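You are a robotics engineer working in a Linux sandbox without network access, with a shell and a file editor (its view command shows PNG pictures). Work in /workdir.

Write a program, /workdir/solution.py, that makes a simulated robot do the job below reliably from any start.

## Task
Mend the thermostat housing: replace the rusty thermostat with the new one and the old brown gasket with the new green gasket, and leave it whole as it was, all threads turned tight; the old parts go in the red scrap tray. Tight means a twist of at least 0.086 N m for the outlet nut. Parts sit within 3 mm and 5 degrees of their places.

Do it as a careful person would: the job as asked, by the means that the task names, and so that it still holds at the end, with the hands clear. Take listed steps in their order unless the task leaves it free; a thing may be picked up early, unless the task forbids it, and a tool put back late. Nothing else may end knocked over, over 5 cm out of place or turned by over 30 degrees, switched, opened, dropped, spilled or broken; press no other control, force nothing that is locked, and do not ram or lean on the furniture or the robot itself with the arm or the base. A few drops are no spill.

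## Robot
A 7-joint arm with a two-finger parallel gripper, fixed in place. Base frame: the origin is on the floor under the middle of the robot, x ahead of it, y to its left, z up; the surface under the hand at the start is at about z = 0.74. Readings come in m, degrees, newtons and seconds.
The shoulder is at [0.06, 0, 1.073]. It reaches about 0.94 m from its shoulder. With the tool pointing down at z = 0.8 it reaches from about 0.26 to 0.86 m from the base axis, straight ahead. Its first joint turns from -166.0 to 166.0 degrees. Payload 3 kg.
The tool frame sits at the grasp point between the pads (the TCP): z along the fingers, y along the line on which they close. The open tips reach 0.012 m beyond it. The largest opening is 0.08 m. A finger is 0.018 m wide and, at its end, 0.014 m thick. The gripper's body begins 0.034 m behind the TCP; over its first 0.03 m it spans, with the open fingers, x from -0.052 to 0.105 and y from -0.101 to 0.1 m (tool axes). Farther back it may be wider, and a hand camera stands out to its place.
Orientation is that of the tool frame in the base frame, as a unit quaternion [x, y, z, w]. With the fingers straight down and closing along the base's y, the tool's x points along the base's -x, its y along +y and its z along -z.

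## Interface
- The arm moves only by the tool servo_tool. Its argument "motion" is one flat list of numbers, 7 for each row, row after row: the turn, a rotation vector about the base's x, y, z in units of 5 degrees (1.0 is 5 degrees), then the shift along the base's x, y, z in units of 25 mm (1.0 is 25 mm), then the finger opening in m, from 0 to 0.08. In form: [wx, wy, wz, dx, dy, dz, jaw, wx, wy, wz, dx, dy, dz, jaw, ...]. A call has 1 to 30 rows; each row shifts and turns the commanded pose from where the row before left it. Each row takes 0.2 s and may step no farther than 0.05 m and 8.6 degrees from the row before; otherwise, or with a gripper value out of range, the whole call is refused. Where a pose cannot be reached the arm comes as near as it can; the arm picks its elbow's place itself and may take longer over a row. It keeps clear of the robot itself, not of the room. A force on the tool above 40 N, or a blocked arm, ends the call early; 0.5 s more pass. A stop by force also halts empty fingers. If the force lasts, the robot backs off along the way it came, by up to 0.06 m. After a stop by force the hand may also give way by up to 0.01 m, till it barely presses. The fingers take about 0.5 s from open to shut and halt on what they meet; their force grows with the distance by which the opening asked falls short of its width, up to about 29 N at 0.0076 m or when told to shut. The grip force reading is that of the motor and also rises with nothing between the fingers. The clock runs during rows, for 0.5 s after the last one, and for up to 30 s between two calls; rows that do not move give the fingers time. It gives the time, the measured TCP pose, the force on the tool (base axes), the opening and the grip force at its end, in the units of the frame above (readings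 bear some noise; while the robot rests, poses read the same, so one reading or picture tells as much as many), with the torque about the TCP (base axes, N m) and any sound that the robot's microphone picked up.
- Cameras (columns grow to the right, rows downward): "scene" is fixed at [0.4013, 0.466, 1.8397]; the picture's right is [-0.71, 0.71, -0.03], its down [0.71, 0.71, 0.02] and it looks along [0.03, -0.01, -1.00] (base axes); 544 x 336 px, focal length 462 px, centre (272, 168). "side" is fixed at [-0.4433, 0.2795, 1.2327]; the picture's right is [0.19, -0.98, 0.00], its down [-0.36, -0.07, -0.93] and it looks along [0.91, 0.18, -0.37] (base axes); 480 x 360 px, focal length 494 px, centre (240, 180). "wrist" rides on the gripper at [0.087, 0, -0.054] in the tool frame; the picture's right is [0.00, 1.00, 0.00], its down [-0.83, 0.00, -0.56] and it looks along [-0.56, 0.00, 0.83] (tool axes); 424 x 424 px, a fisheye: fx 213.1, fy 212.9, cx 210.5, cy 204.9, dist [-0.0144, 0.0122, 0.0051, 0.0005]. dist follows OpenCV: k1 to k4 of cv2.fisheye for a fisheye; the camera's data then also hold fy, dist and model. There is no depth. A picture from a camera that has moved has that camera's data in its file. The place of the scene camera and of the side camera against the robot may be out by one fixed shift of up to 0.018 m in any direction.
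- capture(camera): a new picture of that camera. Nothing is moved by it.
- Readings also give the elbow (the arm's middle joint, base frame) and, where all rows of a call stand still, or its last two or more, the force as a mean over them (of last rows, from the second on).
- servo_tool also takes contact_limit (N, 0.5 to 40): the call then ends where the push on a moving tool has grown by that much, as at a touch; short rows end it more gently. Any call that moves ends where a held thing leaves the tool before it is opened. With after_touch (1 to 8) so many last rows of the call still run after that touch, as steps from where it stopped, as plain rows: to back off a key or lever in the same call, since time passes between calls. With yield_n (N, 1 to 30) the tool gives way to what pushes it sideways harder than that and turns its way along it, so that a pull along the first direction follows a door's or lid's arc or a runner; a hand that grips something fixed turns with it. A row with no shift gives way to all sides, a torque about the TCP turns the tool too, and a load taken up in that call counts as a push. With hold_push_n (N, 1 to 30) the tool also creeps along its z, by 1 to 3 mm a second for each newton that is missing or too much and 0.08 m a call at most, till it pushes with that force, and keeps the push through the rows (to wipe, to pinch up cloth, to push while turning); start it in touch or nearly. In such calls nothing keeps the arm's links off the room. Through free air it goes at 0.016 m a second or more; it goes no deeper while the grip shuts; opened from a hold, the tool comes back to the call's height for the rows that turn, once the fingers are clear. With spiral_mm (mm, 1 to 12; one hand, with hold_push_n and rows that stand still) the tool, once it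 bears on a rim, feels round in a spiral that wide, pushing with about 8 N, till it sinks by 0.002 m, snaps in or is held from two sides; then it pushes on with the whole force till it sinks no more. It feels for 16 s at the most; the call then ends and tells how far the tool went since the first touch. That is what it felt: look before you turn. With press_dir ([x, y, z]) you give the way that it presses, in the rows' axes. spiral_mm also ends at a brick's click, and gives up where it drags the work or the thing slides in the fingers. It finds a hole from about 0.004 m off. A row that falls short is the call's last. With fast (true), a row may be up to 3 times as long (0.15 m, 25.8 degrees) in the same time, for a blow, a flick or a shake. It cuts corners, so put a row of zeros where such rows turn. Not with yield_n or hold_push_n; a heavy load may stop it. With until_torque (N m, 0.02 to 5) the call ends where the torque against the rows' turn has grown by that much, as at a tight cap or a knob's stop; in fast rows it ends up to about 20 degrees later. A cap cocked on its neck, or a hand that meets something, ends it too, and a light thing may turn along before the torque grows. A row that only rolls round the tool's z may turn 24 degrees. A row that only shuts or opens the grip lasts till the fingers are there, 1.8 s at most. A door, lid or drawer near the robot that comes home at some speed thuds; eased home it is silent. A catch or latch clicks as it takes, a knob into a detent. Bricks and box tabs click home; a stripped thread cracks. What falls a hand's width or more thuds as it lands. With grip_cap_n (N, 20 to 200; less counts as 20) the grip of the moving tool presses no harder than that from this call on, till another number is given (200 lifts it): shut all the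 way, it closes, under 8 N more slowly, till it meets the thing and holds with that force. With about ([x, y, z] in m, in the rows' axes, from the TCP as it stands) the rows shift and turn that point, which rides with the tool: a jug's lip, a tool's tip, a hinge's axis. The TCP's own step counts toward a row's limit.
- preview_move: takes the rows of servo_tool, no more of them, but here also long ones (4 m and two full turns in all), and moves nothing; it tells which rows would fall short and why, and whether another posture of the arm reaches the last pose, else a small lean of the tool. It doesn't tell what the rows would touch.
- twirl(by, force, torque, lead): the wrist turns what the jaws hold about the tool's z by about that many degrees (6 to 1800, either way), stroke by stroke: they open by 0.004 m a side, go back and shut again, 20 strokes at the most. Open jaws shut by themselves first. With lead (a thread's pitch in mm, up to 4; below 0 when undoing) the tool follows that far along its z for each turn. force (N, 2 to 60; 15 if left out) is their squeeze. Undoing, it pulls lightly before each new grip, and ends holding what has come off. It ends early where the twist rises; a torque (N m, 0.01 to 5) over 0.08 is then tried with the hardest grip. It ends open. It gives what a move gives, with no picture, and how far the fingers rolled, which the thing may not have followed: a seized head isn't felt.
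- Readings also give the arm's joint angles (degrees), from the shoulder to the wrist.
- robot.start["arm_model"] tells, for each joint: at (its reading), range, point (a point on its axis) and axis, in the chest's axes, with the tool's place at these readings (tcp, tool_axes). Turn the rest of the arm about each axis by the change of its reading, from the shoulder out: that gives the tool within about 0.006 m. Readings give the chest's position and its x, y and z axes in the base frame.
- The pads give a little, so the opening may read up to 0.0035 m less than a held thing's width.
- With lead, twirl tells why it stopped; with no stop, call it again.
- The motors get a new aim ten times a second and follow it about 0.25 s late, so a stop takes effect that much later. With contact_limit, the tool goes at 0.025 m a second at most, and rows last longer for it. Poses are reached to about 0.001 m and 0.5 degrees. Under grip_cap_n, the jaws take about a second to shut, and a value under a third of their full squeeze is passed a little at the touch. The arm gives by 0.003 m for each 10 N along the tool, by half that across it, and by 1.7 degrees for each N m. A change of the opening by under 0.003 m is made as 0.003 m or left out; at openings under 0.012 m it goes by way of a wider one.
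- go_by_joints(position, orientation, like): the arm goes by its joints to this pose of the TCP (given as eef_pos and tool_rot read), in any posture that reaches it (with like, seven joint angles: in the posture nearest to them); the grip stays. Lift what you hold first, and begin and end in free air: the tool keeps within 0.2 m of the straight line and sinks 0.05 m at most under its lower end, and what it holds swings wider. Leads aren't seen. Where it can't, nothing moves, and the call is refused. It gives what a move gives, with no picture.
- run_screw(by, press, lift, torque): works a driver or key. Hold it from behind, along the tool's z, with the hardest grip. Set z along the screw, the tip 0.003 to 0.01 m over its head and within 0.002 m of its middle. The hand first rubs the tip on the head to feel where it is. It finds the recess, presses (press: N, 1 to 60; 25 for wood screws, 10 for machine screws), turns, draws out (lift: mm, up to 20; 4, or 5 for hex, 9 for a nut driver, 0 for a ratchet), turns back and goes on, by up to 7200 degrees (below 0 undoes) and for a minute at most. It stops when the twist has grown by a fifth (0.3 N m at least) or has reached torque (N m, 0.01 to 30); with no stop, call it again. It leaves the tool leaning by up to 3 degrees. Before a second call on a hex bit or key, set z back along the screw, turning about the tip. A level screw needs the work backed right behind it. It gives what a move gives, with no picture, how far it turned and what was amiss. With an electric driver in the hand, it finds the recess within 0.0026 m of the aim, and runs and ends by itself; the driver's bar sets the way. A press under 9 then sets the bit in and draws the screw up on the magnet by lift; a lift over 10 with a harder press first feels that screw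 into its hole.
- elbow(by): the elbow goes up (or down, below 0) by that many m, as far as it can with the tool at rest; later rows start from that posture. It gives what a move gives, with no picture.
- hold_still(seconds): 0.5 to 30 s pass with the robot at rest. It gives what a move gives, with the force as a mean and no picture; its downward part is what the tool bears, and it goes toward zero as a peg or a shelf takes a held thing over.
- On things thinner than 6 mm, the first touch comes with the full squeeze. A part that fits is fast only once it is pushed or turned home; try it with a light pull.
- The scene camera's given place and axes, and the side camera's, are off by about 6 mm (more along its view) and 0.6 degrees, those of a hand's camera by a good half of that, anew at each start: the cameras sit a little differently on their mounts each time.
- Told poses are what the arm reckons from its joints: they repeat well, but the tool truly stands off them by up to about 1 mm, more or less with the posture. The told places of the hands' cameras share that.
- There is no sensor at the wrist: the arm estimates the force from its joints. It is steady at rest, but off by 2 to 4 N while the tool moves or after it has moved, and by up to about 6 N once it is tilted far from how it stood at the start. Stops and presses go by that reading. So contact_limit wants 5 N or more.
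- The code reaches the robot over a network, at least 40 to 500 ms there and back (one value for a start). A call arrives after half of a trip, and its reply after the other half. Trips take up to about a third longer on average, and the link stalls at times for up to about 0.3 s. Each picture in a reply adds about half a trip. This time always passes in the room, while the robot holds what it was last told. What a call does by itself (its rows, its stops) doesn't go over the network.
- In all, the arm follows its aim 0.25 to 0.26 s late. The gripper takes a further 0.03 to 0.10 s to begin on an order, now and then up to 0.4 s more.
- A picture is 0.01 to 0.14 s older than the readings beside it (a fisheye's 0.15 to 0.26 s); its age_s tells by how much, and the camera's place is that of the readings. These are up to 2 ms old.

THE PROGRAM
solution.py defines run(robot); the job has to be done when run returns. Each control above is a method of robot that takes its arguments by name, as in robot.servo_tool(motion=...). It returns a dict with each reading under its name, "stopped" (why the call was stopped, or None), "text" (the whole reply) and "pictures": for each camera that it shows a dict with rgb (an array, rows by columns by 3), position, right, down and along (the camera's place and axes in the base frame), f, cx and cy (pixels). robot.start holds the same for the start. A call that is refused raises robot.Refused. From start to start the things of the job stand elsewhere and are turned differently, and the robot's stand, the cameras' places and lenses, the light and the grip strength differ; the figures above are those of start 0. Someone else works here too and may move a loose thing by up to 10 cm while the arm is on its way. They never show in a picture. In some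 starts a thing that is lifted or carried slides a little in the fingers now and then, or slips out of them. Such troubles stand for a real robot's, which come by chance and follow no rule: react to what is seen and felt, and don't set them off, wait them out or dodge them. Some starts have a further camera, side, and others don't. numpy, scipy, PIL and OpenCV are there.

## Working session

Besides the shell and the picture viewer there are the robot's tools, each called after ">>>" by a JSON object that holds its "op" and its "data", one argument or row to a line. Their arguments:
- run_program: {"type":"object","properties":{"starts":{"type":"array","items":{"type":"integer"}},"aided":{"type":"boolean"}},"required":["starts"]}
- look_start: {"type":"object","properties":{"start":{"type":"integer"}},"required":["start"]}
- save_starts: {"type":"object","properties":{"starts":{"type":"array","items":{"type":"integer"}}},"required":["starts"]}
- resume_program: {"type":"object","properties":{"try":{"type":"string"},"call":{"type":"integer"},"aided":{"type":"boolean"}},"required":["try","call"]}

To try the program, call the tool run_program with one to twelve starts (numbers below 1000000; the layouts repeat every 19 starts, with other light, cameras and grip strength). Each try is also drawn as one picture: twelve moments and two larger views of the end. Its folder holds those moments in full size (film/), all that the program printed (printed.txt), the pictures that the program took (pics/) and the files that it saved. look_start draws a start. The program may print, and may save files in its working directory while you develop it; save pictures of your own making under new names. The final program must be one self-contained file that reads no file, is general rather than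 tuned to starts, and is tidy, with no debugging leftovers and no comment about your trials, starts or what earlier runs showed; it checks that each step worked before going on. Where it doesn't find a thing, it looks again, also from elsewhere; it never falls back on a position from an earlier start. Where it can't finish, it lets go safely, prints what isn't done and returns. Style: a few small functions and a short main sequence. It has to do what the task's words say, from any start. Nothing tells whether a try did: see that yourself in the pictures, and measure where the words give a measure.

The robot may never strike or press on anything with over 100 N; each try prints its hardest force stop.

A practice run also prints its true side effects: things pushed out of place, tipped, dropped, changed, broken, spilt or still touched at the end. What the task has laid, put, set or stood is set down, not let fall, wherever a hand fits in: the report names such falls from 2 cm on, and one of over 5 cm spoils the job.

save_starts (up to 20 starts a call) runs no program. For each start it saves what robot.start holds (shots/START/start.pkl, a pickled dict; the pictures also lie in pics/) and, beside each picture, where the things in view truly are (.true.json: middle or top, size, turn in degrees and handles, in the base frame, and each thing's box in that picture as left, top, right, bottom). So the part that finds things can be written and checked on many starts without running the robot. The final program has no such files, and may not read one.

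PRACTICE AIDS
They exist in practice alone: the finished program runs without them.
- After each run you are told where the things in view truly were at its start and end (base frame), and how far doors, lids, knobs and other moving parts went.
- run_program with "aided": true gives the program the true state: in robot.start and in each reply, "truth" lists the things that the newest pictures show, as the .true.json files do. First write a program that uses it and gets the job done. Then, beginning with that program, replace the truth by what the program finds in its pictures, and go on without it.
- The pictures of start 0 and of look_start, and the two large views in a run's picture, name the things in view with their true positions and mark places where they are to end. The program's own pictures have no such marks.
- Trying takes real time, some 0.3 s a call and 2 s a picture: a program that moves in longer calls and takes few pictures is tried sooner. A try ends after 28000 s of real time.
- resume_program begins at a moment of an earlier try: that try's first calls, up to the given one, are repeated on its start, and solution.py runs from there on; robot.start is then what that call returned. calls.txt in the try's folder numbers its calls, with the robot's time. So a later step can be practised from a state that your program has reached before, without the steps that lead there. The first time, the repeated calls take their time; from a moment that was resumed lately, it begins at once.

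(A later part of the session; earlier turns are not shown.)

```bash
cd /workdir && cat src/c_shapes.py src/d_arm.py
```

```text
# ---------------------------------------------------------------- the things
# Sizes are in mm. A thing's frame has its origin in the middle of its underside and z up when it stands as it
# should. On the housing x points away from the gasket's tab and y along the line through the studs.

DARK, BROWN, GREY = np.array([-0.7, -0.7, -0.7]), np.array([-1.8, -0.2, -0.2]), np.array([-2.2, -0.6, 1.0])
GREEN, BLUE, RED = np.array([-2.5, 2.5, 0.0]), np.array([-2.0, 0.0, 2.0]), np.array([2.0, -2.0, 0.0])
STUD_Y, STUD_TOP, FLANGE_TOP = 52, 94, 70
LEANS = 20  # degrees of tilt up to which a thing counts as standing


class Thing:
    """What a thing looks like, the room it takes, and the ways it can lie, each as (pitch, spins, yaws).

    It looks the same when turned by `period`, and counts as found where its outline matches better than `sure`.
    """

    def __init__(self, name, shape, colour, ways, bulk=None, period=180, sure=0.55):
        self.name, self.shape, self.colour, self.period, self.sure = name, shape, colour, period, sure
        self.bulk = bulk or [solid for outline in shape for solid in outline.solids if solid.planes is not None]
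        self.points = np.vstack([solid.points for solid in self.bulk])
        self.middle = (self.points.min(axis=0) + self.points.max(axis=0)) / 2
        self.radius = np.abs(self.points - self.middle).max()
        self.lies = [[self.resting(frame(yaw=yaw, pitch=pitch, spin=spin), 0.0) for yaw in yaws for spin in spins]
                     for pitch, spins, yaws in ways]

    def foot(self, pose):
        """The height of the thing's lowest point."""
        return apply(pose, self.points)[:, 2].min()

    def resting(self, pose, level):
        return raised(pose, level - self.foot(pose))


def flange(low, high):
    return Solid(lathe((36, low), (36, high)), *[lathe((12, low), (12, high), at=(0, y)) for y in (STUD_Y, -STUD_Y)])


def pipe(radius, length, height, yaw):
    return Solid(apply(frame((0, 0, height * MM), yaw, 90), lathe((radius, 0), (radius, length), sides=12)))


def gasket(name, shade, colour):
    holes = [lathe((24.6, 2))] + [lathe((4.6, 2), at=(0, y)) for y in (STUD_Y, -STUD_Y)]
    sheet = Outline(shade, flange(1, 2.6), Solid(box((-57, -30), (-8.7, 8.7), (1, 2.6))),
                    Solid(box((-57, -54.3), (-8.7, 8.7), (0, 17.5))))
    return Thing(name, [sheet, *[Outline(-shade, Solid(hole)) for hole in holes]], colour,
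                 [(0, [0], range(0, 360, 8)), (-170.5, [0], range(0, 360, 8))], period=360, sure=0.45)


def thermostat(name, new):
    ring = Solid(lathe((25.8, 26.8), (26.8, 27.8), (26.8, 29.7), (25.8, 30.7)))
    cage = Solid(lathe((6, 0), (13, 4), (17, 26), sides=12))
    valve = Solid(lathe((17.3, 30.8), (16, 34.4)))
    bridge = [Solid(box((s * 22, s * 20.5), (-6, 6), [31]), box((s * 9.5, s * 8), (-6, 6), [51])) for s in (1, -1)]
    bridge.append(Solid(box((-9.5, 9.5), (-6, 6), (49.5, 51))))
    if new:
        return Thing(name, [Outline(DARK, ring), Outline(-BLUE, valve), Outline(0.8 * BLUE, *bridge), Outline(None, cage)],
                     lambda light, blue, green: ((light < 0.45) | (blue < -0.3) | (blue > 0.05)) & (blue < 0.4) & (np.abs(green) < 0.45),
                     [(0, [0], range(0, 180, 12)), (61, [0, 60, 120], range(0, 360, 15))], sure=0.5)
    return Thing(name, [Outline(BROWN, ring), Outline(None, cage, Solid(lathe((14, 31), (6, 50), sides=12)))], is_brown,
                 [(0, [0], [0]), (61, [0], range(0, 360, 15))], [ring, cage, *bridge])


def nut(name):
    body = Outline(DARK, Solid(lathe((8.3, 0), (8.3, 1.6), sides=24)), Solid(lathe((7.4, 0), (7.4, 11.8), sides=6)))
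    return Thing(name, [body], lambda light, blue, green: (light < 0.24) & (np.abs(blue) < 0.6),
                 [(0, [0], range(0, 60, 12)), (100, [30], range(0, 360, 15)), (180, [0], range(0, 60, 12))], period=60)


def is_brown(light, blue, green):
    return (light < 0.48) & (green > -0.7) & (blue + green < -0.2)


def is_green(light, blue, green):
    return (green > 0.4) & (green > blue)


def is_table(light, blue, green):
    return (light > 0.4) & (blue < 0.04) & (blue > -0.17) & (np.abs(green + 0.04) < 0.09)


PLATE = Solid(box((-59.2, 59.2), (-84, 84), (0, 6.9)))
BOLTS = [Solid(lathe((8, 6.9), (8, 7.7), (6, 12.5), at=(x, y), sides=20)) for x in (46.9, -46.9) for y in (71.8, -71.8)]
CASTING = [flange(7, 14), Solid(lathe((31, 14), (31, 60), sides=16)), flange(60, FLANGE_TOP), pipe(16, 80, 38, 0),
           pipe(7, 58, 36, -135), pipe(8, 62, 36, 135),
           *[Solid(lathe((4, FLANGE_TOP), (4, STUD_TOP), at=(0, y), sides=12)) for y in (STUD_Y, -STUD_Y)]]
HOUSING = Thing('housing', [Outline(BLUE, PLATE), *[Outline(-BLUE, bolt) for bolt in BOLTS], Outline(None, *CASTING)],
                lambda light, blue, green: (blue > 0.55) & (blue > green + 0.3), [(0, [0], range(0, 180, 8))])
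OUTLET = Thing('water outlet',
               [Outline(GREY, flange(0, 10.2), Solid(lathe((26.3, 10), (26.3, 24), (17, 34.4))),
                        Solid(lathe((17, 34), (17, 70))), Solid(lathe((17, 64.3), (18.5, 70), (17, 74)))),
                Outline(DARK, Solid(lathe((13.2, 74.1))))],
               lambda light, blue, green: (light < 0.85) & (light > 0.25) & (blue > 0.05) & (blue < 0.4) & (np.abs(green) < 0.15),
               [(0, [0], range(0, 180, 8)), (106, [-25, 0, 25], range(0, 360, 10))])
OLD_GASKET, NEW_GASKET = gasket('old gasket', BROWN, is_brown), gasket('new gasket', GREEN, is_green)
OLD_THERMOSTAT, NEW_THERMOSTAT = thermostat('rusty thermostat', False), thermostat('new thermostat', True)
NUTS = {1: nut('left nut'), -1: nut('right nut')}
TRAY = Thing('scrap tray', [Outline(RED, Solid(*[lathe((10, 0), (10, 30), at=(x, y), sides=12) for x in (70, -70) for y in (100, -100)]))],
             lambda light, blue, green: (green < -0.9) & (blue < -0.9), [(0, [0], range(0, 180, 8))],
             [Solid(box((-80, 80), (-110, 110), (0, 4)))]
             + [Solid(box((s * 74, s * 80), (-110, 110), (0, 30))) for s in (1, -1)]
             + [Solid(box((-80, 80), (s * 104, s * 110), (0, 30))) for s in (1, -1)])
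REST = Thing('thermostat rest', [Outline(-BLUE, Solid(box((-35, 35), (-35, 35), (0, 32)))), Outline(DARK, Solid(lathe((20, 32.1))))],
             lambda light, blue, green: (blue < -0.3) & (green > -0.45), [(0, [0], range(0, 90, 8))])
LEAFLET = Thing('leaflet', [Outline(None, Solid(box((0, 193), (-210, 210), [0]), box([135], (-210, 210), [265])))], None, [])

SEATS = {OLD_THERMOSTAT: frame((0, 0, 0.040), 90), NEW_THERMOSTAT: frame((0, 0, 0.040), 90),
         OLD_GASKET: frame((0, 0, 0.070)), NEW_GASKET: frame((0, 0, 0.070)), OUTLET: frame((0, 0, 0.073)),
         **{part: frame((0, side * STUD_Y * MM, 0.083)) for side, part in NUTS.items()}}

# The hand in the tool's frame; a finger's y counts from the face of its pad.
PAD = [Outline(DARK, Solid(box((-10, 10), (0.1, 8.7), (-4.5, 8.3))))]
FINGER = [Solid(box((-9, 9), (0, 14), (-7, 12))), Solid(box((-10, 10), (7, 15), [-5]), box((-10, 10), (17, 28), (-24, -35)))]
FINGER_SHADOW = [Solid(box((-11, 11), (-1, 15), (-6, 10))), FINGER[1]]
HAND = [Solid(box((-18, 18), (-101, 101), [-34]), box((-32, 32), (-104, 104), (-50, -110))),
        Solid(box((-53, -20), (-35, 35), (-44, -100))),
        Solid(box([105], (-23, 23), [-41]), box([69], (-23, 23), [-65]), box((83, 120), (-23, 23), [-85]), box([119], (-23, 23), [-61])),
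        Solid(box((20, 90), (-20, 20), (-72, -110))),
        Solid(lathe((55, -110), (65, -280), sides=12))]


# ---------------------------------------------------------------- the arm

class Mishap(Exception):
    """A step went wrong in a way that another try may mend."""


class Stuck(Exception):
    """The job cannot be finished."""


def hand_at(xyz, yaw, pitch=0.0):
    """The tool's pose with the fingers down. At yaw 0 they close along y; pitch lifts the camera's side."""
    return frame(xyz, yaw, 180 + pitch)


def fingers(hand, gap, solids):
    return [(solid, hand @ frame(yaw=yaw) @ frame((0, gap / 2, 0))) for yaw in (0, 180) for solid in solids]


class Arm:
    """Moves the tool to poses, and keeps track of the commanded pose and of the grip."""

    def __init__(self, robot):
        self.robot, self.read = robot, robot.start
        self.shoulder = np.add(robot.start['chest position'], robot.start['arm_model']['point'][1])
        self.aim, self.jaw, self.held_width = self.pose, 0.08, 0.0

    @property
    def pose(self):
        pose = frame(self.read['eef_pos'])
        pose[:3, :3] = Rot.from_quat(self.read['tool_rot']).as_matrix()
        return pose

    @property
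    def gap(self):
        return self.read['finger_gap']

    def twist(self, hand):
        """The hand's yaw against the line from the shoulder, counted the way the last joint turns."""
        return wrap(bearing(hand[:3, 1]) - 90 - bearing(hand[:3, 3] - self.shoulder) - 30) + 30

    def posture(self, hand):
        """For a pose of the hand: the distance from shoulder to wrist, and the wrist's bend in degrees."""
        flange = hand[:3, 3] - 0.207 * hand[:3, 2] - self.shoulder
        along = flange @ hand[:3, 2]
        across = np.sqrt(flange @ flange - along ** 2) - 0.088
        stretch = np.hypot(across, along)
        forearm = np.arccos(min((0.0476 + stretch ** 2) / (0.7856 * stretch), 1))
        return stretch, np.degrees(np.arctan2(across, along) - forearm) - 12.1

    def strain(self, hand):
        """The cost of a pose: small unless the arm nears its full stretch, a straight wrist or the end of its twist."""
        (stretch, bend), twist = self.posture(hand), self.twist(hand)
        if not (0.22 < stretch < 0.703 and bend > 9 and -112 < twist < 192 and np.hypot(*hand[:2, 3]) > 0.3):
            return np.inf
        return 0.008 * max(22 - bend, 0) + 2e-4 * abs(twist - 30)

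    def between(self, start, goal, step, turn):
        """Poses from start to goal, which they include, at most a step and a turn apart."""
        yaws = [self.twist(hand) + bearing(hand[:3, 3] - self.shoulder) for hand in (start, goal)]
        first, last = [Rot.from_matrix((frame(yaw=-yaw) @ hand)[:3, :3]) for yaw, hand in zip(yaws, (start, goal))]
        lean = (last * first.inv()).as_rotvec(degrees=True)
        count = max(apart(start, goal) / step, np.linalg.norm(lean + (yaws[1] - yaws[0]) * UP) / turn, 0.5)
        poses = []
        for share in np.linspace(0, 1, int(np.ceil(count)) + 1):
            pose = frame(start[:3, 3] + share * (goal - start)[:3, 3], yaws[0] + share * (yaws[1] - yaws[0]))
            pose[:3, :3] = pose[:3, :3] @ (Rot.from_rotvec(share * lean, degrees=True) * first).as_matrix()
            poses.append(pose)
        return poses

    def row(self, start, goal, share=1.0):
        turn = Rot.from_matrix(goal[:3, :3] @ start[:3, :3].T).as_rotvec(degrees=True)
        return [*(share * turn / 5), *(share * (goal - start)[:3, 3] / 0.025), self.jaw]

    def rows(self, goal=None, jaw=None, step=0.03, turn=7.5):
        """The rows that lead on from the commanded pose to the goal."""
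        self.jaw = self.jaw if jaw is None else jaw
        poses = self.between(self.aim, self.aim if goal is None else goal, step, turn)
        self.aim = poses[-1]
        return [self.row(start, end) for start, end in zip(poses, poses[1:])]

    def run(self, rows, **options):
        """Run rows. Returns whether they ended at a touch; any other stop, or a lost part, is a mishap."""
        for first in range(0, len(rows), 30):
            motion = [float(number) for row in rows[first:first + 30] for number in row]
            self.read = self.robot.servo_tool(motion=motion, **options)
            short = 'out of reach' in self.read['text']
            if short or self.read['stopped']:
                self.aim = self.pose
                break
        self.check_grip()
        if short or self.read['stopped'] and 'contact_limit' not in options:
            raise Mishap(self.read['stopped'] or 'the arm fell short of its goal')
        return bool(self.read['stopped'])

    def check_grip(self):
        if self.gap < self.held_width / 2:
            self.held_width = 0.0
            raise Mishap('the part slipped out of the fingers')

    def move(self, goal=None, jaw=None, **pace):
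        self.run(self.rows(goal, jaw, **pace))

    def touch(self, goal, step=0.0015):
        """Go slowly toward the goal. Returns whether something was met on the way."""
        return self.run(self.rows(goal, step=step), contact_limit=6)

    def correction(self):
        """A row that takes up most of the gap between the measured and the wanted pose."""
        if apart(self.pose, self.aim) > 0.015:
            self.aim = self.pose
            raise Mishap('the arm fell short of its goal')
        return [self.row(self.pose, self.aim, 0.8)]

    def settle(self):
        """Bring the free hand exactly to the wanted pose."""
        for _ in range(4):
            error = np.array(self.row(self.pose, self.aim))
            if np.abs(error[:3]).max() * 5 < 0.25 and np.abs(error[3:6]).max() * 0.025 < 0.3 * MM:
                break
            self.run(self.correction())

    def unwind(self, height):
        """If the wrist has turned over, go by the joints to that height in the usual posture."""
        joints, out = self.read['joint angles'], bearing(self.pose[:3, 3] - self.shoulder)
        if abs(joints[4]) > 110 or joints[5] < 0:
            hand = hand_at(0.5 * heading(out) + height * UP, out)
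            self.read = self.robot.go_by_joints(position=hand[:3, 3].tolist(), like=[out, -15, 0, 135, 0, 55, 0],
                                                orientation=Rot.from_matrix(hand[:3, :3]).as_quat().tolist())
            self.aim = self.pose

    def release(self, opening):
        self.held_width = 0.0
        self.move(jaw=opening)

    def wait(self, seconds):
        self.read = self.robot.hold_still(seconds=seconds)
        self.check_grip()

    def picture(self):
        """A picture from the hand, taken once the arm has come to rest."""
        self.wait(0.5)
        return self.robot.capture(camera='wrist')['pictures']['wrist']
```

```bash
cd /workdir && cat src/e_bench.py
```

```text
# ---------------------------------------------------------------- the bench

def surface_points(solid, spacing=0.012):
    """Points along the lines between a body's corners."""
    points = [solid.points]
    for start, end in itertools.combinations(solid.points, 2):
        points.append(np.linspace(start, end, int(np.linalg.norm(end - start) / spacing) + 2))
    points = np.vstack(points)
    points = points[solid.distance(points) > -0.5 * MM]
    return points[np.unique(np.round(points / (spacing / 2)), axis=0, return_index=True)[1]]


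SKIN = {solid: surface_points(solid, 0.03 if solid is HAND[-1] else 0.012) for solid in HAND + FINGER}


def distance(bodies, others):
    """The least distance between two sets of placed solids, up to 0.03 m."""
    least = 0.03
    for (one, here), (other, there) in itertools.product(bodies, others):
        if np.linalg.norm(apply(here, one.middle) - apply(there, other.middle)) < one.radius + other.radius + least:
            across = inverse(there) @ here
            least = min(least, other.distance(apply(across, SKIN.get(one, one.points))).min(),
                        one.distance(apply(inverse(across), other.points)).min())
    return least


def placed(thing, pose):
    return [(solid, pose) for solid in thing.bulk]


# Where the hand stands for pictures of the whole bench, as x, y and yaw against the housing.
STATIONS = [[(-0.07, 0, 0), (-0.05, 0.22, 0), (-0.05, -0.25, 0)], [(0, -0.15, 120), (0, 0.1, 150), (0, 0.1, -70)],
            [(-0.2, -0.2, 0), (-0.2, 0, 0), (-0.2, 0.2, 0)]]


class Bench:
    """What is known of the bench: where each thing was last seen, what the hand holds, and how its camera sits."""

    GRID = 0.005

    def __init__(self, robot):
        self.arm = Arm(robot)
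        self.mount = np.zeros(6)
        self.table = 0.74
        self.places = {}
        self.load = None
        self.corner, self.bare = None, None

    @property
    def housing(self):
        return self.places[HOUSING]

    def seat(self, part):
        return self.housing @ SEATS[part]

    def seated(self, part):
        """Whether the part was last seen in its place on the housing."""
        if part not in self.places:
            return False
        off = inverse(self.seat(part)) @ self.places[part]
        turned = wrap(bearing(off[:3, 0]), part.period)
        return np.linalg.norm(off[:3, 3]) < 0.003 and tilt(off) < 4 and abs(turned) < 5

    def bodies(self, *but):
        return [body for thing, pose in self.places.items() if thing not in but for body in placed(thing, pose)]

    def room(self, hand, gap, *but):
        """How much room the hand has in that pose. The fingers need less than its body, so theirs counts fivefold."""
        others = self.bodies(*but)
        rooms = []
        for bodies, weight in (([(solid, hand) for solid in HAND], 1), (fingers(hand, gap, FINGER), 5)):
            lowest = min(apply(pose, solid.points)[:, 2].min() for solid, pose in bodies)
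            rooms.append(weight * min(distance(bodies, others), lowest - self.table))
        return min(rooms)

    def passes(self, hand):
        """Whether the hand and its load can move through that pose well clear of everything."""
        part, _, grip = self.load or (None, None, None)
        bodies = [(solid, hand) for solid in HAND] + fingers(hand, self.arm.held_width or self.arm.jaw, FINGER)
        others = self.bodies(part)
        if part:
            bodies += placed(part, hand @ grip)
        elif HOUSING in self.places and not self.seated(OUTLET):
            others += placed(OUTLET, raised(self.seat(OUTLET), 0.005))
        lowest = min(apply(pose, solid.points)[:, 2].min() for solid, pose in bodies)
        return self.arm.posture(hand)[1] > 9 and min(distance(bodies, others), lowest - self.table) > 0.018

    def travel(self, goal):
        """Go to the goal through the air: a load no higher than it need be, the empty hand over all loose things."""
        arm = self.arm
        path = arm.between(arm.aim, goal, 0.02, 7.5)
        low = min(arm.aim[2, 3], goal[2, 3])
        if not self.load and np.linalg.norm((goal - arm.aim)[:2, 3]) > 0.03:
            low = max(low, self.table + 0.11)
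        heights = np.array([next((z for z in np.arange(low, self.table + 0.3, 0.005)
                                  if self.passes(raised(pose, z - pose[2, 3]))), self.table + 0.3) for pose in path])
        heights = ndimage.maximum_filter1d(heights, 3)
        heights[0], heights[-1] = max(heights[0], arm.aim[2, 3]), max(heights[-1], goal[2, 3])
        heights = np.minimum(np.maximum.accumulate(heights), np.maximum.accumulate(heights[::-1])[::-1])
        for i in [*range(1, len(path)), *range(len(path) - 1, 0, -1)]:
            heights[i - 1:i + 1] = np.maximum(heights[i - 1:i + 1], heights[i - 1:i + 1].max() - 0.02)
        stops = [raised(pose, z - pose[2, 3]) for pose, z in zip(path, heights)] + [goal]
        arm.run([row for stop in stops for row in arm.rows(stop, turn=8.4)])

    def look(self, hand=None):
        if hand is not None:
            self.travel(hand)
        return View(self.arm.picture(), self.mount, self.arm.pose, self.arm.gap)

    def overview(self, point, yaw, height=0.3):
        """A picture from high over a point, or from as near to it as the arm comes."""
        out = unit((point - self.arm.shoulder) * [1, 1, 0])
        for back in np.r_[np.arange(0, 0.4, 0.02), -np.arange(0, 0.2, 0.02)]:
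            hand = hand_at([*(point - back * out)[:2], self.table + height], yaw)
            if self.arm.strain(hand) < np.inf and self.passes(hand):
                return self.look(hand)
        return self.look()

    def overviews(self, stations):
        return [self.overview(apply(self.housing, (x, y, 0)), bearing(self.housing[:3, 0]) + turn) for x, y, turn in stations]

    def cells(self, points):
        """The indices of points in the map of the bare table."""
        index = np.rint((np.asarray(points)[..., :2] - self.corner) / self.GRID).astype(int)
        return tuple(np.moveaxis(index.clip(0, len(self.bare) - 1), -1, 0))

    def map_table(self, views):
        """Note where any of the views shows bare table."""
        self.corner = self.housing[:2, 3] - 0.7
        steps = np.arange(0, 1.4, self.GRID)
        points = np.array([(*(self.corner + step), self.table) for step in itertools.product(steps, steps)])
        bare = np.zeros(len(points), bool)
        for view in views:
            pixels = view.project(points)
            shown = view.shows(pixels)
            bare[shown] |= view.mask(is_table)[tuple(np.rint(pixels[shown]).astype(int).T[::-1])]
        patches = ndimage.label(ndimage.binary_opening(bare.reshape(len(steps), -1), iterations=2))[0]
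        self.bare = patches == np.bincount(patches[patches > 0]).argmax()

    def find_leaflet(self):
        """The leaflet's foot is a long straight edge behind the housing, with bare table before it and beside it."""
        span = np.linspace(-0.2, 0.2, 21)
        before = [(-0.008, y, 0) for y in span] + [(x, y, 0) for x in (0.01, 0.02, 0.03) for y in (-0.22, 0.22)]
        behind = [(x, y, 0) for x in (0.008, 0.04) for y in span]
        shifts = apply(self.housing, [(x, y, 0) for x in np.arange(0.07, 0.4, 0.005) for y in np.arange(-0.4, 0.4, 0.01)])
        best = 0.6
        for yaw in bearing(self.housing[:3, 0]) + np.arange(-44, 45, 2):
            clear, covered = [self.bare[self.cells(shifts[:, None] + apply(frame(yaw=yaw), points))].mean(axis=1)
                              for points in (before, behind)]
            score = clear - covered - 0.3 * np.linalg.norm(shifts - self.housing[:3, 3], axis=1) + 0.1
            if score.max() > best:
                best, self.places[LEAFLET] = score.max(), frame(shifts[score.argmax()], yaw)

    def free_spots(self, part, near, space):
        """Points on the bare table with about that much space round them, each with a cost, the best first."""
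        spots = apply(self.housing, [(x, y, 0) for x in np.arange(-0.3, 0.16, 0.02) for y in np.arange(-0.44, 0.45, 0.02)])
        spaces = self.GRID * ndimage.distance_transform_edt(self.bare)[self.cells(spots)]
        for thing, pose in self.places.items():
            if thing is not part and thing is not LEAFLET:
                rim = apply(pose, thing.points)[:, :2]
                keep_off = 0.03 if thing in (NEW_GASKET, NEW_THERMOSTAT) else 0.0
                spaces = np.minimum(spaces, cKDTree(rim).query(spots[:, :2])[0] - keep_off)
        costs = np.linalg.norm(spots - near, axis=1) + 5 * (space - spaces).clip(0)
        costs += 5 * (np.abs(np.linalg.norm((spots - self.arm.shoulder)[:, :2], axis=1) - 0.59) - 0.13).clip(0)
        return [(costs[i], spots[i]) for i in costs.argsort()[:12] if spaces[i] > part.radius + 0.01]

    def sightings(self, thing, views, last=None, within=9.0):
        """The poses in which the views may show the thing, as (match, pose), the best first."""
        screens = self.bodies(thing)
        starts = [] if last is None else [last]
        if thing in SEATS:
            starts.append(self.seat(thing))
        yaw = 0.0 if last is None else bearing(last[:3, 0])
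        for view in views:
            for pixel in blobs(thing, view, self.table, screens):
                for level in self.levels(view, pixel, screens):
                    point = view.on_level(pixel, level)
                    if np.linalg.norm(point[:2]) < 1.1 and (last is None or np.linalg.norm(point - last[:3, 3]) < within):
                        starts += guesses(thing, view, pixel, level, yaw)
        found = []
        for start in starts:
            showing = [view for view in views if view.shows(view.project(apply(start, [thing.middle])))[0]]
            if showing and not self.twin_at(thing, start):
                rise, lean = (1, 1) if len(showing) == 1 else (5, 8 if tilt(start) > 5 else 3)
                pose, match = track(thing.shape, start, showing, (8, 8, rise, lean, lean, 8), screens, (7, 4, 2, 2))
                found.append((match + 0.03 * (start is last) - 0.05 * (len(views) - len(showing)), pose))
        return sorted(found, key=lambda entry: -entry[0])

    def twin_at(self, thing, pose):
        """Whether the thing is a nut and the other nut is known to be there."""
        return thing in NUTS.values() and any(apart(self.places[other], pose) < 0.012 for other in NUTS.values()
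                                              if other is not thing and other in self.places)

    def levels(self, view, pixel, screens):
        """The heights on which something seen at this pixel may rest: the table, or what stands in the way."""
        point = view.on_level(pixel, self.table)[None]
        leaflet = placed(LEAFLET, self.places[LEAFLET]) if LEAFLET in self.places else []
        if view.blocked(point, leaflet + view.fingers)[0] < 0.93:
            return []
        rise = (view.pose[2, 3] - self.table) * max(1 - view.blocked(point, screens)[0], 0)
        return [self.table, self.table + rise] if rise > 0.006 else [self.table + rise]

    def viewpoints(self, thing, pose):
        """Two poses of the hand from which its camera sees the thing from near by and from different sides."""
        middle, top = apply(pose, thing.middle), apply(pose, thing.points)[:, 2].max()
        low = max(top, self.table + 0.065)
        out = middle - self.arm.shoulder
        options = []
        for turn in range(-90, 181, 30):
            for lift, back in itertools.product((0.03, 0.05, 0.08, 0.12, 0.16), (0, 0.04, 0.08, 0.14)):
                hand = hand_at([*(middle[:2] - back * unit(out[:2])), low + lift], bearing(out) + turn)
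                if self.arm.strain(hand) < np.inf and self.passes(hand):
                    eye = apply(hand, (0.087, 0, -0.054))
                    hidden = any(body.entry(apply(inverse(at), eye), apply(inverse(at), [[*middle[:2], top]]))[0] < 0.9
                                 for body, at in self.bodies(thing))
                    cost = lift + back * (2 if abs(turn) > 60 else 0.5) + 0.2 * hidden
                    options.append((cost + 2e-4 * abs(turn - self.arm.twist(self.arm.aim)), turn, hand))
                    break
        if not options:
            return []
        first = min(options, key=lambda option: option[0])
        second = min(options, key=lambda option: option[0] + 2e-3 * max(90 - abs(option[1] - first[1]), 0))
        return [first[2], second[2]]

    def inspect(self, thing, pose):
        """Look at the thing closely from two sides and follow it if it has moved. None if it is not about there."""
        for _ in range(3):
            self.places[thing] = pose
            views = [self.look(hand) for hand in self.viewpoints(thing, pose)]
            match, seen = (self.sightings(thing, views, pose, 0.06) + [(0, pose)])[0]
            for spin in range(0, thing.period, 20) if match > thing.sure - 0.2 and thing is NEW_THERMOSTAT else ():
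                spun, better = track(thing.shape, seen @ frame(yaw=spin), views, (1, 1, 1, 2, 2, 10), self.bodies(thing), (4, 2, 2))
                match, seen = (better, spun) if better > match else (match, seen)
            if match > thing.sure and apart(seen, pose) < 0.04:
                self.places[thing] = self.squared(thing, seen, pose)
                return self.places[thing]
            match, pose = (self.sightings(thing, views[-1:], pose, 0.2) + [(0, pose)])[0]
            if match < thing.sure - 0.1:
                break
        del self.places[thing]
        return None

    def squared(self, thing, pose, last):
        """Of the thing's look-alike turns take that nearest the last, and set it level if it stands so."""
        yaw = bearing(pose[:3, 0])
        like = bearing(last[:3, 0]) + wrap(yaw - bearing(last[:3, 0]), thing.period)
        if tilt(pose) > min(LEANS, 0.2 / thing.radius):
            return pose @ frame(yaw=like - yaw) if tilt(pose) < LEANS else pose
        level = frame((0, 0, self.table if abs(pose[2, 3] - self.table) < 0.003 else pose[2, 3]), like)
        level[:2, 3] = (apply(pose, thing.middle) - apply(level, thing.middle))[:2]
        return level

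    def find(self, thing):
        """The thing's pose: where it was last, or else where a search finds it."""
        if thing not in self.places:
            return self.search(thing, self.housing[:3, 3])
        last = self.places[thing]
        self.arm.move(jaw=0.08 if self.room(self.arm.aim, 0.08) > 0.02 else None)
        pose = self.inspect(thing, last)
        return self.search(thing, last[:3, 3]) if pose is None else pose

    def search(self, thing, near):
        """Look for the thing from above, first round a point and then all over the bench."""
        out = bearing(near - self.arm.shoulder)
        for stations in [None, *STATIONS]:
            views = self.overviews(stations) if stations else [self.overview(near, out + turn, 0.2) for turn in (0, 120)]
            tried = []
            for match, guess in self.sightings(thing, views):
                if match > thing.sure - 0.15 and len(tried) < 3 and all(apart(guess, other) > 0.03 for other in tried):
                    tried.append(guess)
                    if self.inspect(thing, guess) is not None:
                        return self.places[thing]
        raise Stuck(f'the {thing.name} was not found')


def find_housing(bench):
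    """Find the blue plate in the first pictures, or else by a sweep, and confirm it from above."""
    arm = bench.arm
    hints = [hint for picture in arm.robot.start['pictures'].values() for hint in bench.sightings(HOUSING, [View(picture)])]
    points = [pose[:3, 3] for match, pose in sorted(hints, key=lambda hint: -hint[0])[:2] if match > 0.35]
    for point in points + [0.65 * heading(yaw) for yaw in (0, 45, 90, -45, -90)]:
        out = bearing(point - arm.shoulder)
        for match, pose in bench.sightings(HOUSING, [bench.overview(point - 0.07 * heading(out), out)])[:1]:
            if match > 0.45:
                out = bearing(pose[:3, 3] - arm.shoulder)
                return frame([*pose[:2, 3], bench.table], out + wrap(bearing(pose[:3, 0]) - out, 180))
    raise Stuck('the housing was not found')


def calibrate(bench, views):
    """Find the housing's pose and the camera's true place on the hand together, from the plate, nuts, neck and pads."""
    start = bench.housing
    marks = [(HOUSING.shape, np.eye(4), HOUSING), (OUTLET.shape[1:], SEATS[OUTLET], OUTLET),
             *[(part.shape, SEATS[part], part) for part in NUTS.values()]]
    sights = []
    for i, view in enumerate(views):
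        def camera(numbers, view=view):
            return inverse(view.mounted(numbers[6:12]))

        def housing(numbers, i=i):
            return nudged(start, numbers[:6] + np.r_[numbers[12 + 3 * i:15 + 3 * i], 0, 0, 0])

        sights += [(view, shape, lambda x, at=at, camera=camera, housing=housing: camera(x) @ housing(x) @ at,
                    view.fingers + bench.bodies(thing)) for shape, at, thing in marks]
        sights += [(view, pad, lambda x, at=at, camera=camera: camera(x) @ at, [])
                   for pad, at in fingers(view.hand, view.gap, [PAD])]
    spread = [0.01, 0.01, 0.002, 0, 0, 3] + [0.0035] * 3 + [0.35] * 3 + [0.2 * MM] * 3 * len(views)
    numbers, match = fit_edges(sights, spread, (14, 9, 5, 3, 2, 2))
    if match < 0.5:
        raise Stuck('the housing does not look as it should')
    bench.mount = numbers[6:12]
    for view in views:
        view.pose = view.mounted(bench.mount)
    return nudged(start, numbers[:6])


def survey(bench):
    """Find the housing exactly, the other things roughly, and where the table is bare."""
    def note(housing):
        bench.places[HOUSING], bench.table = housing, housing[2, 3]
        bench.places.update({part: bench.seat(part) for part in (OLD_THERMOSTAT, OLD_GASKET, OUTLET, *NUTS.values())})

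    note(find_housing(bench))
    bench.arm.move(jaw=0.03)
    wide = bench.overviews(STATIONS[0])
    bench.map_table(wide)
    bench.find_leaflet()
    close = [bench.look(bench.housing @ hand_at((0, y, 0.19), yaw, pitch))
             for y, yaw, pitch in ((0.03, -75, -10), (0, 0, 0), (-0.03, 90, -15), (0, 165, 0))]
    note(calibrate(bench, close + wide))
    bench.map_table(wide + close)
    bench.find_leaflet()
    for thing in (TRAY, REST, NEW_GASKET, NEW_THERMOSTAT):
        for match, pose in bench.sightings(thing, wide)[:1]:
            if match > thing.sure - 0.15:
                bench.places[thing] = bench.squared(thing, pose, pose)
    for thing in (TRAY, NEW_GASKET, NEW_THERMOSTAT):
        if thing not in bench.places:
            bench.find(thing)
```

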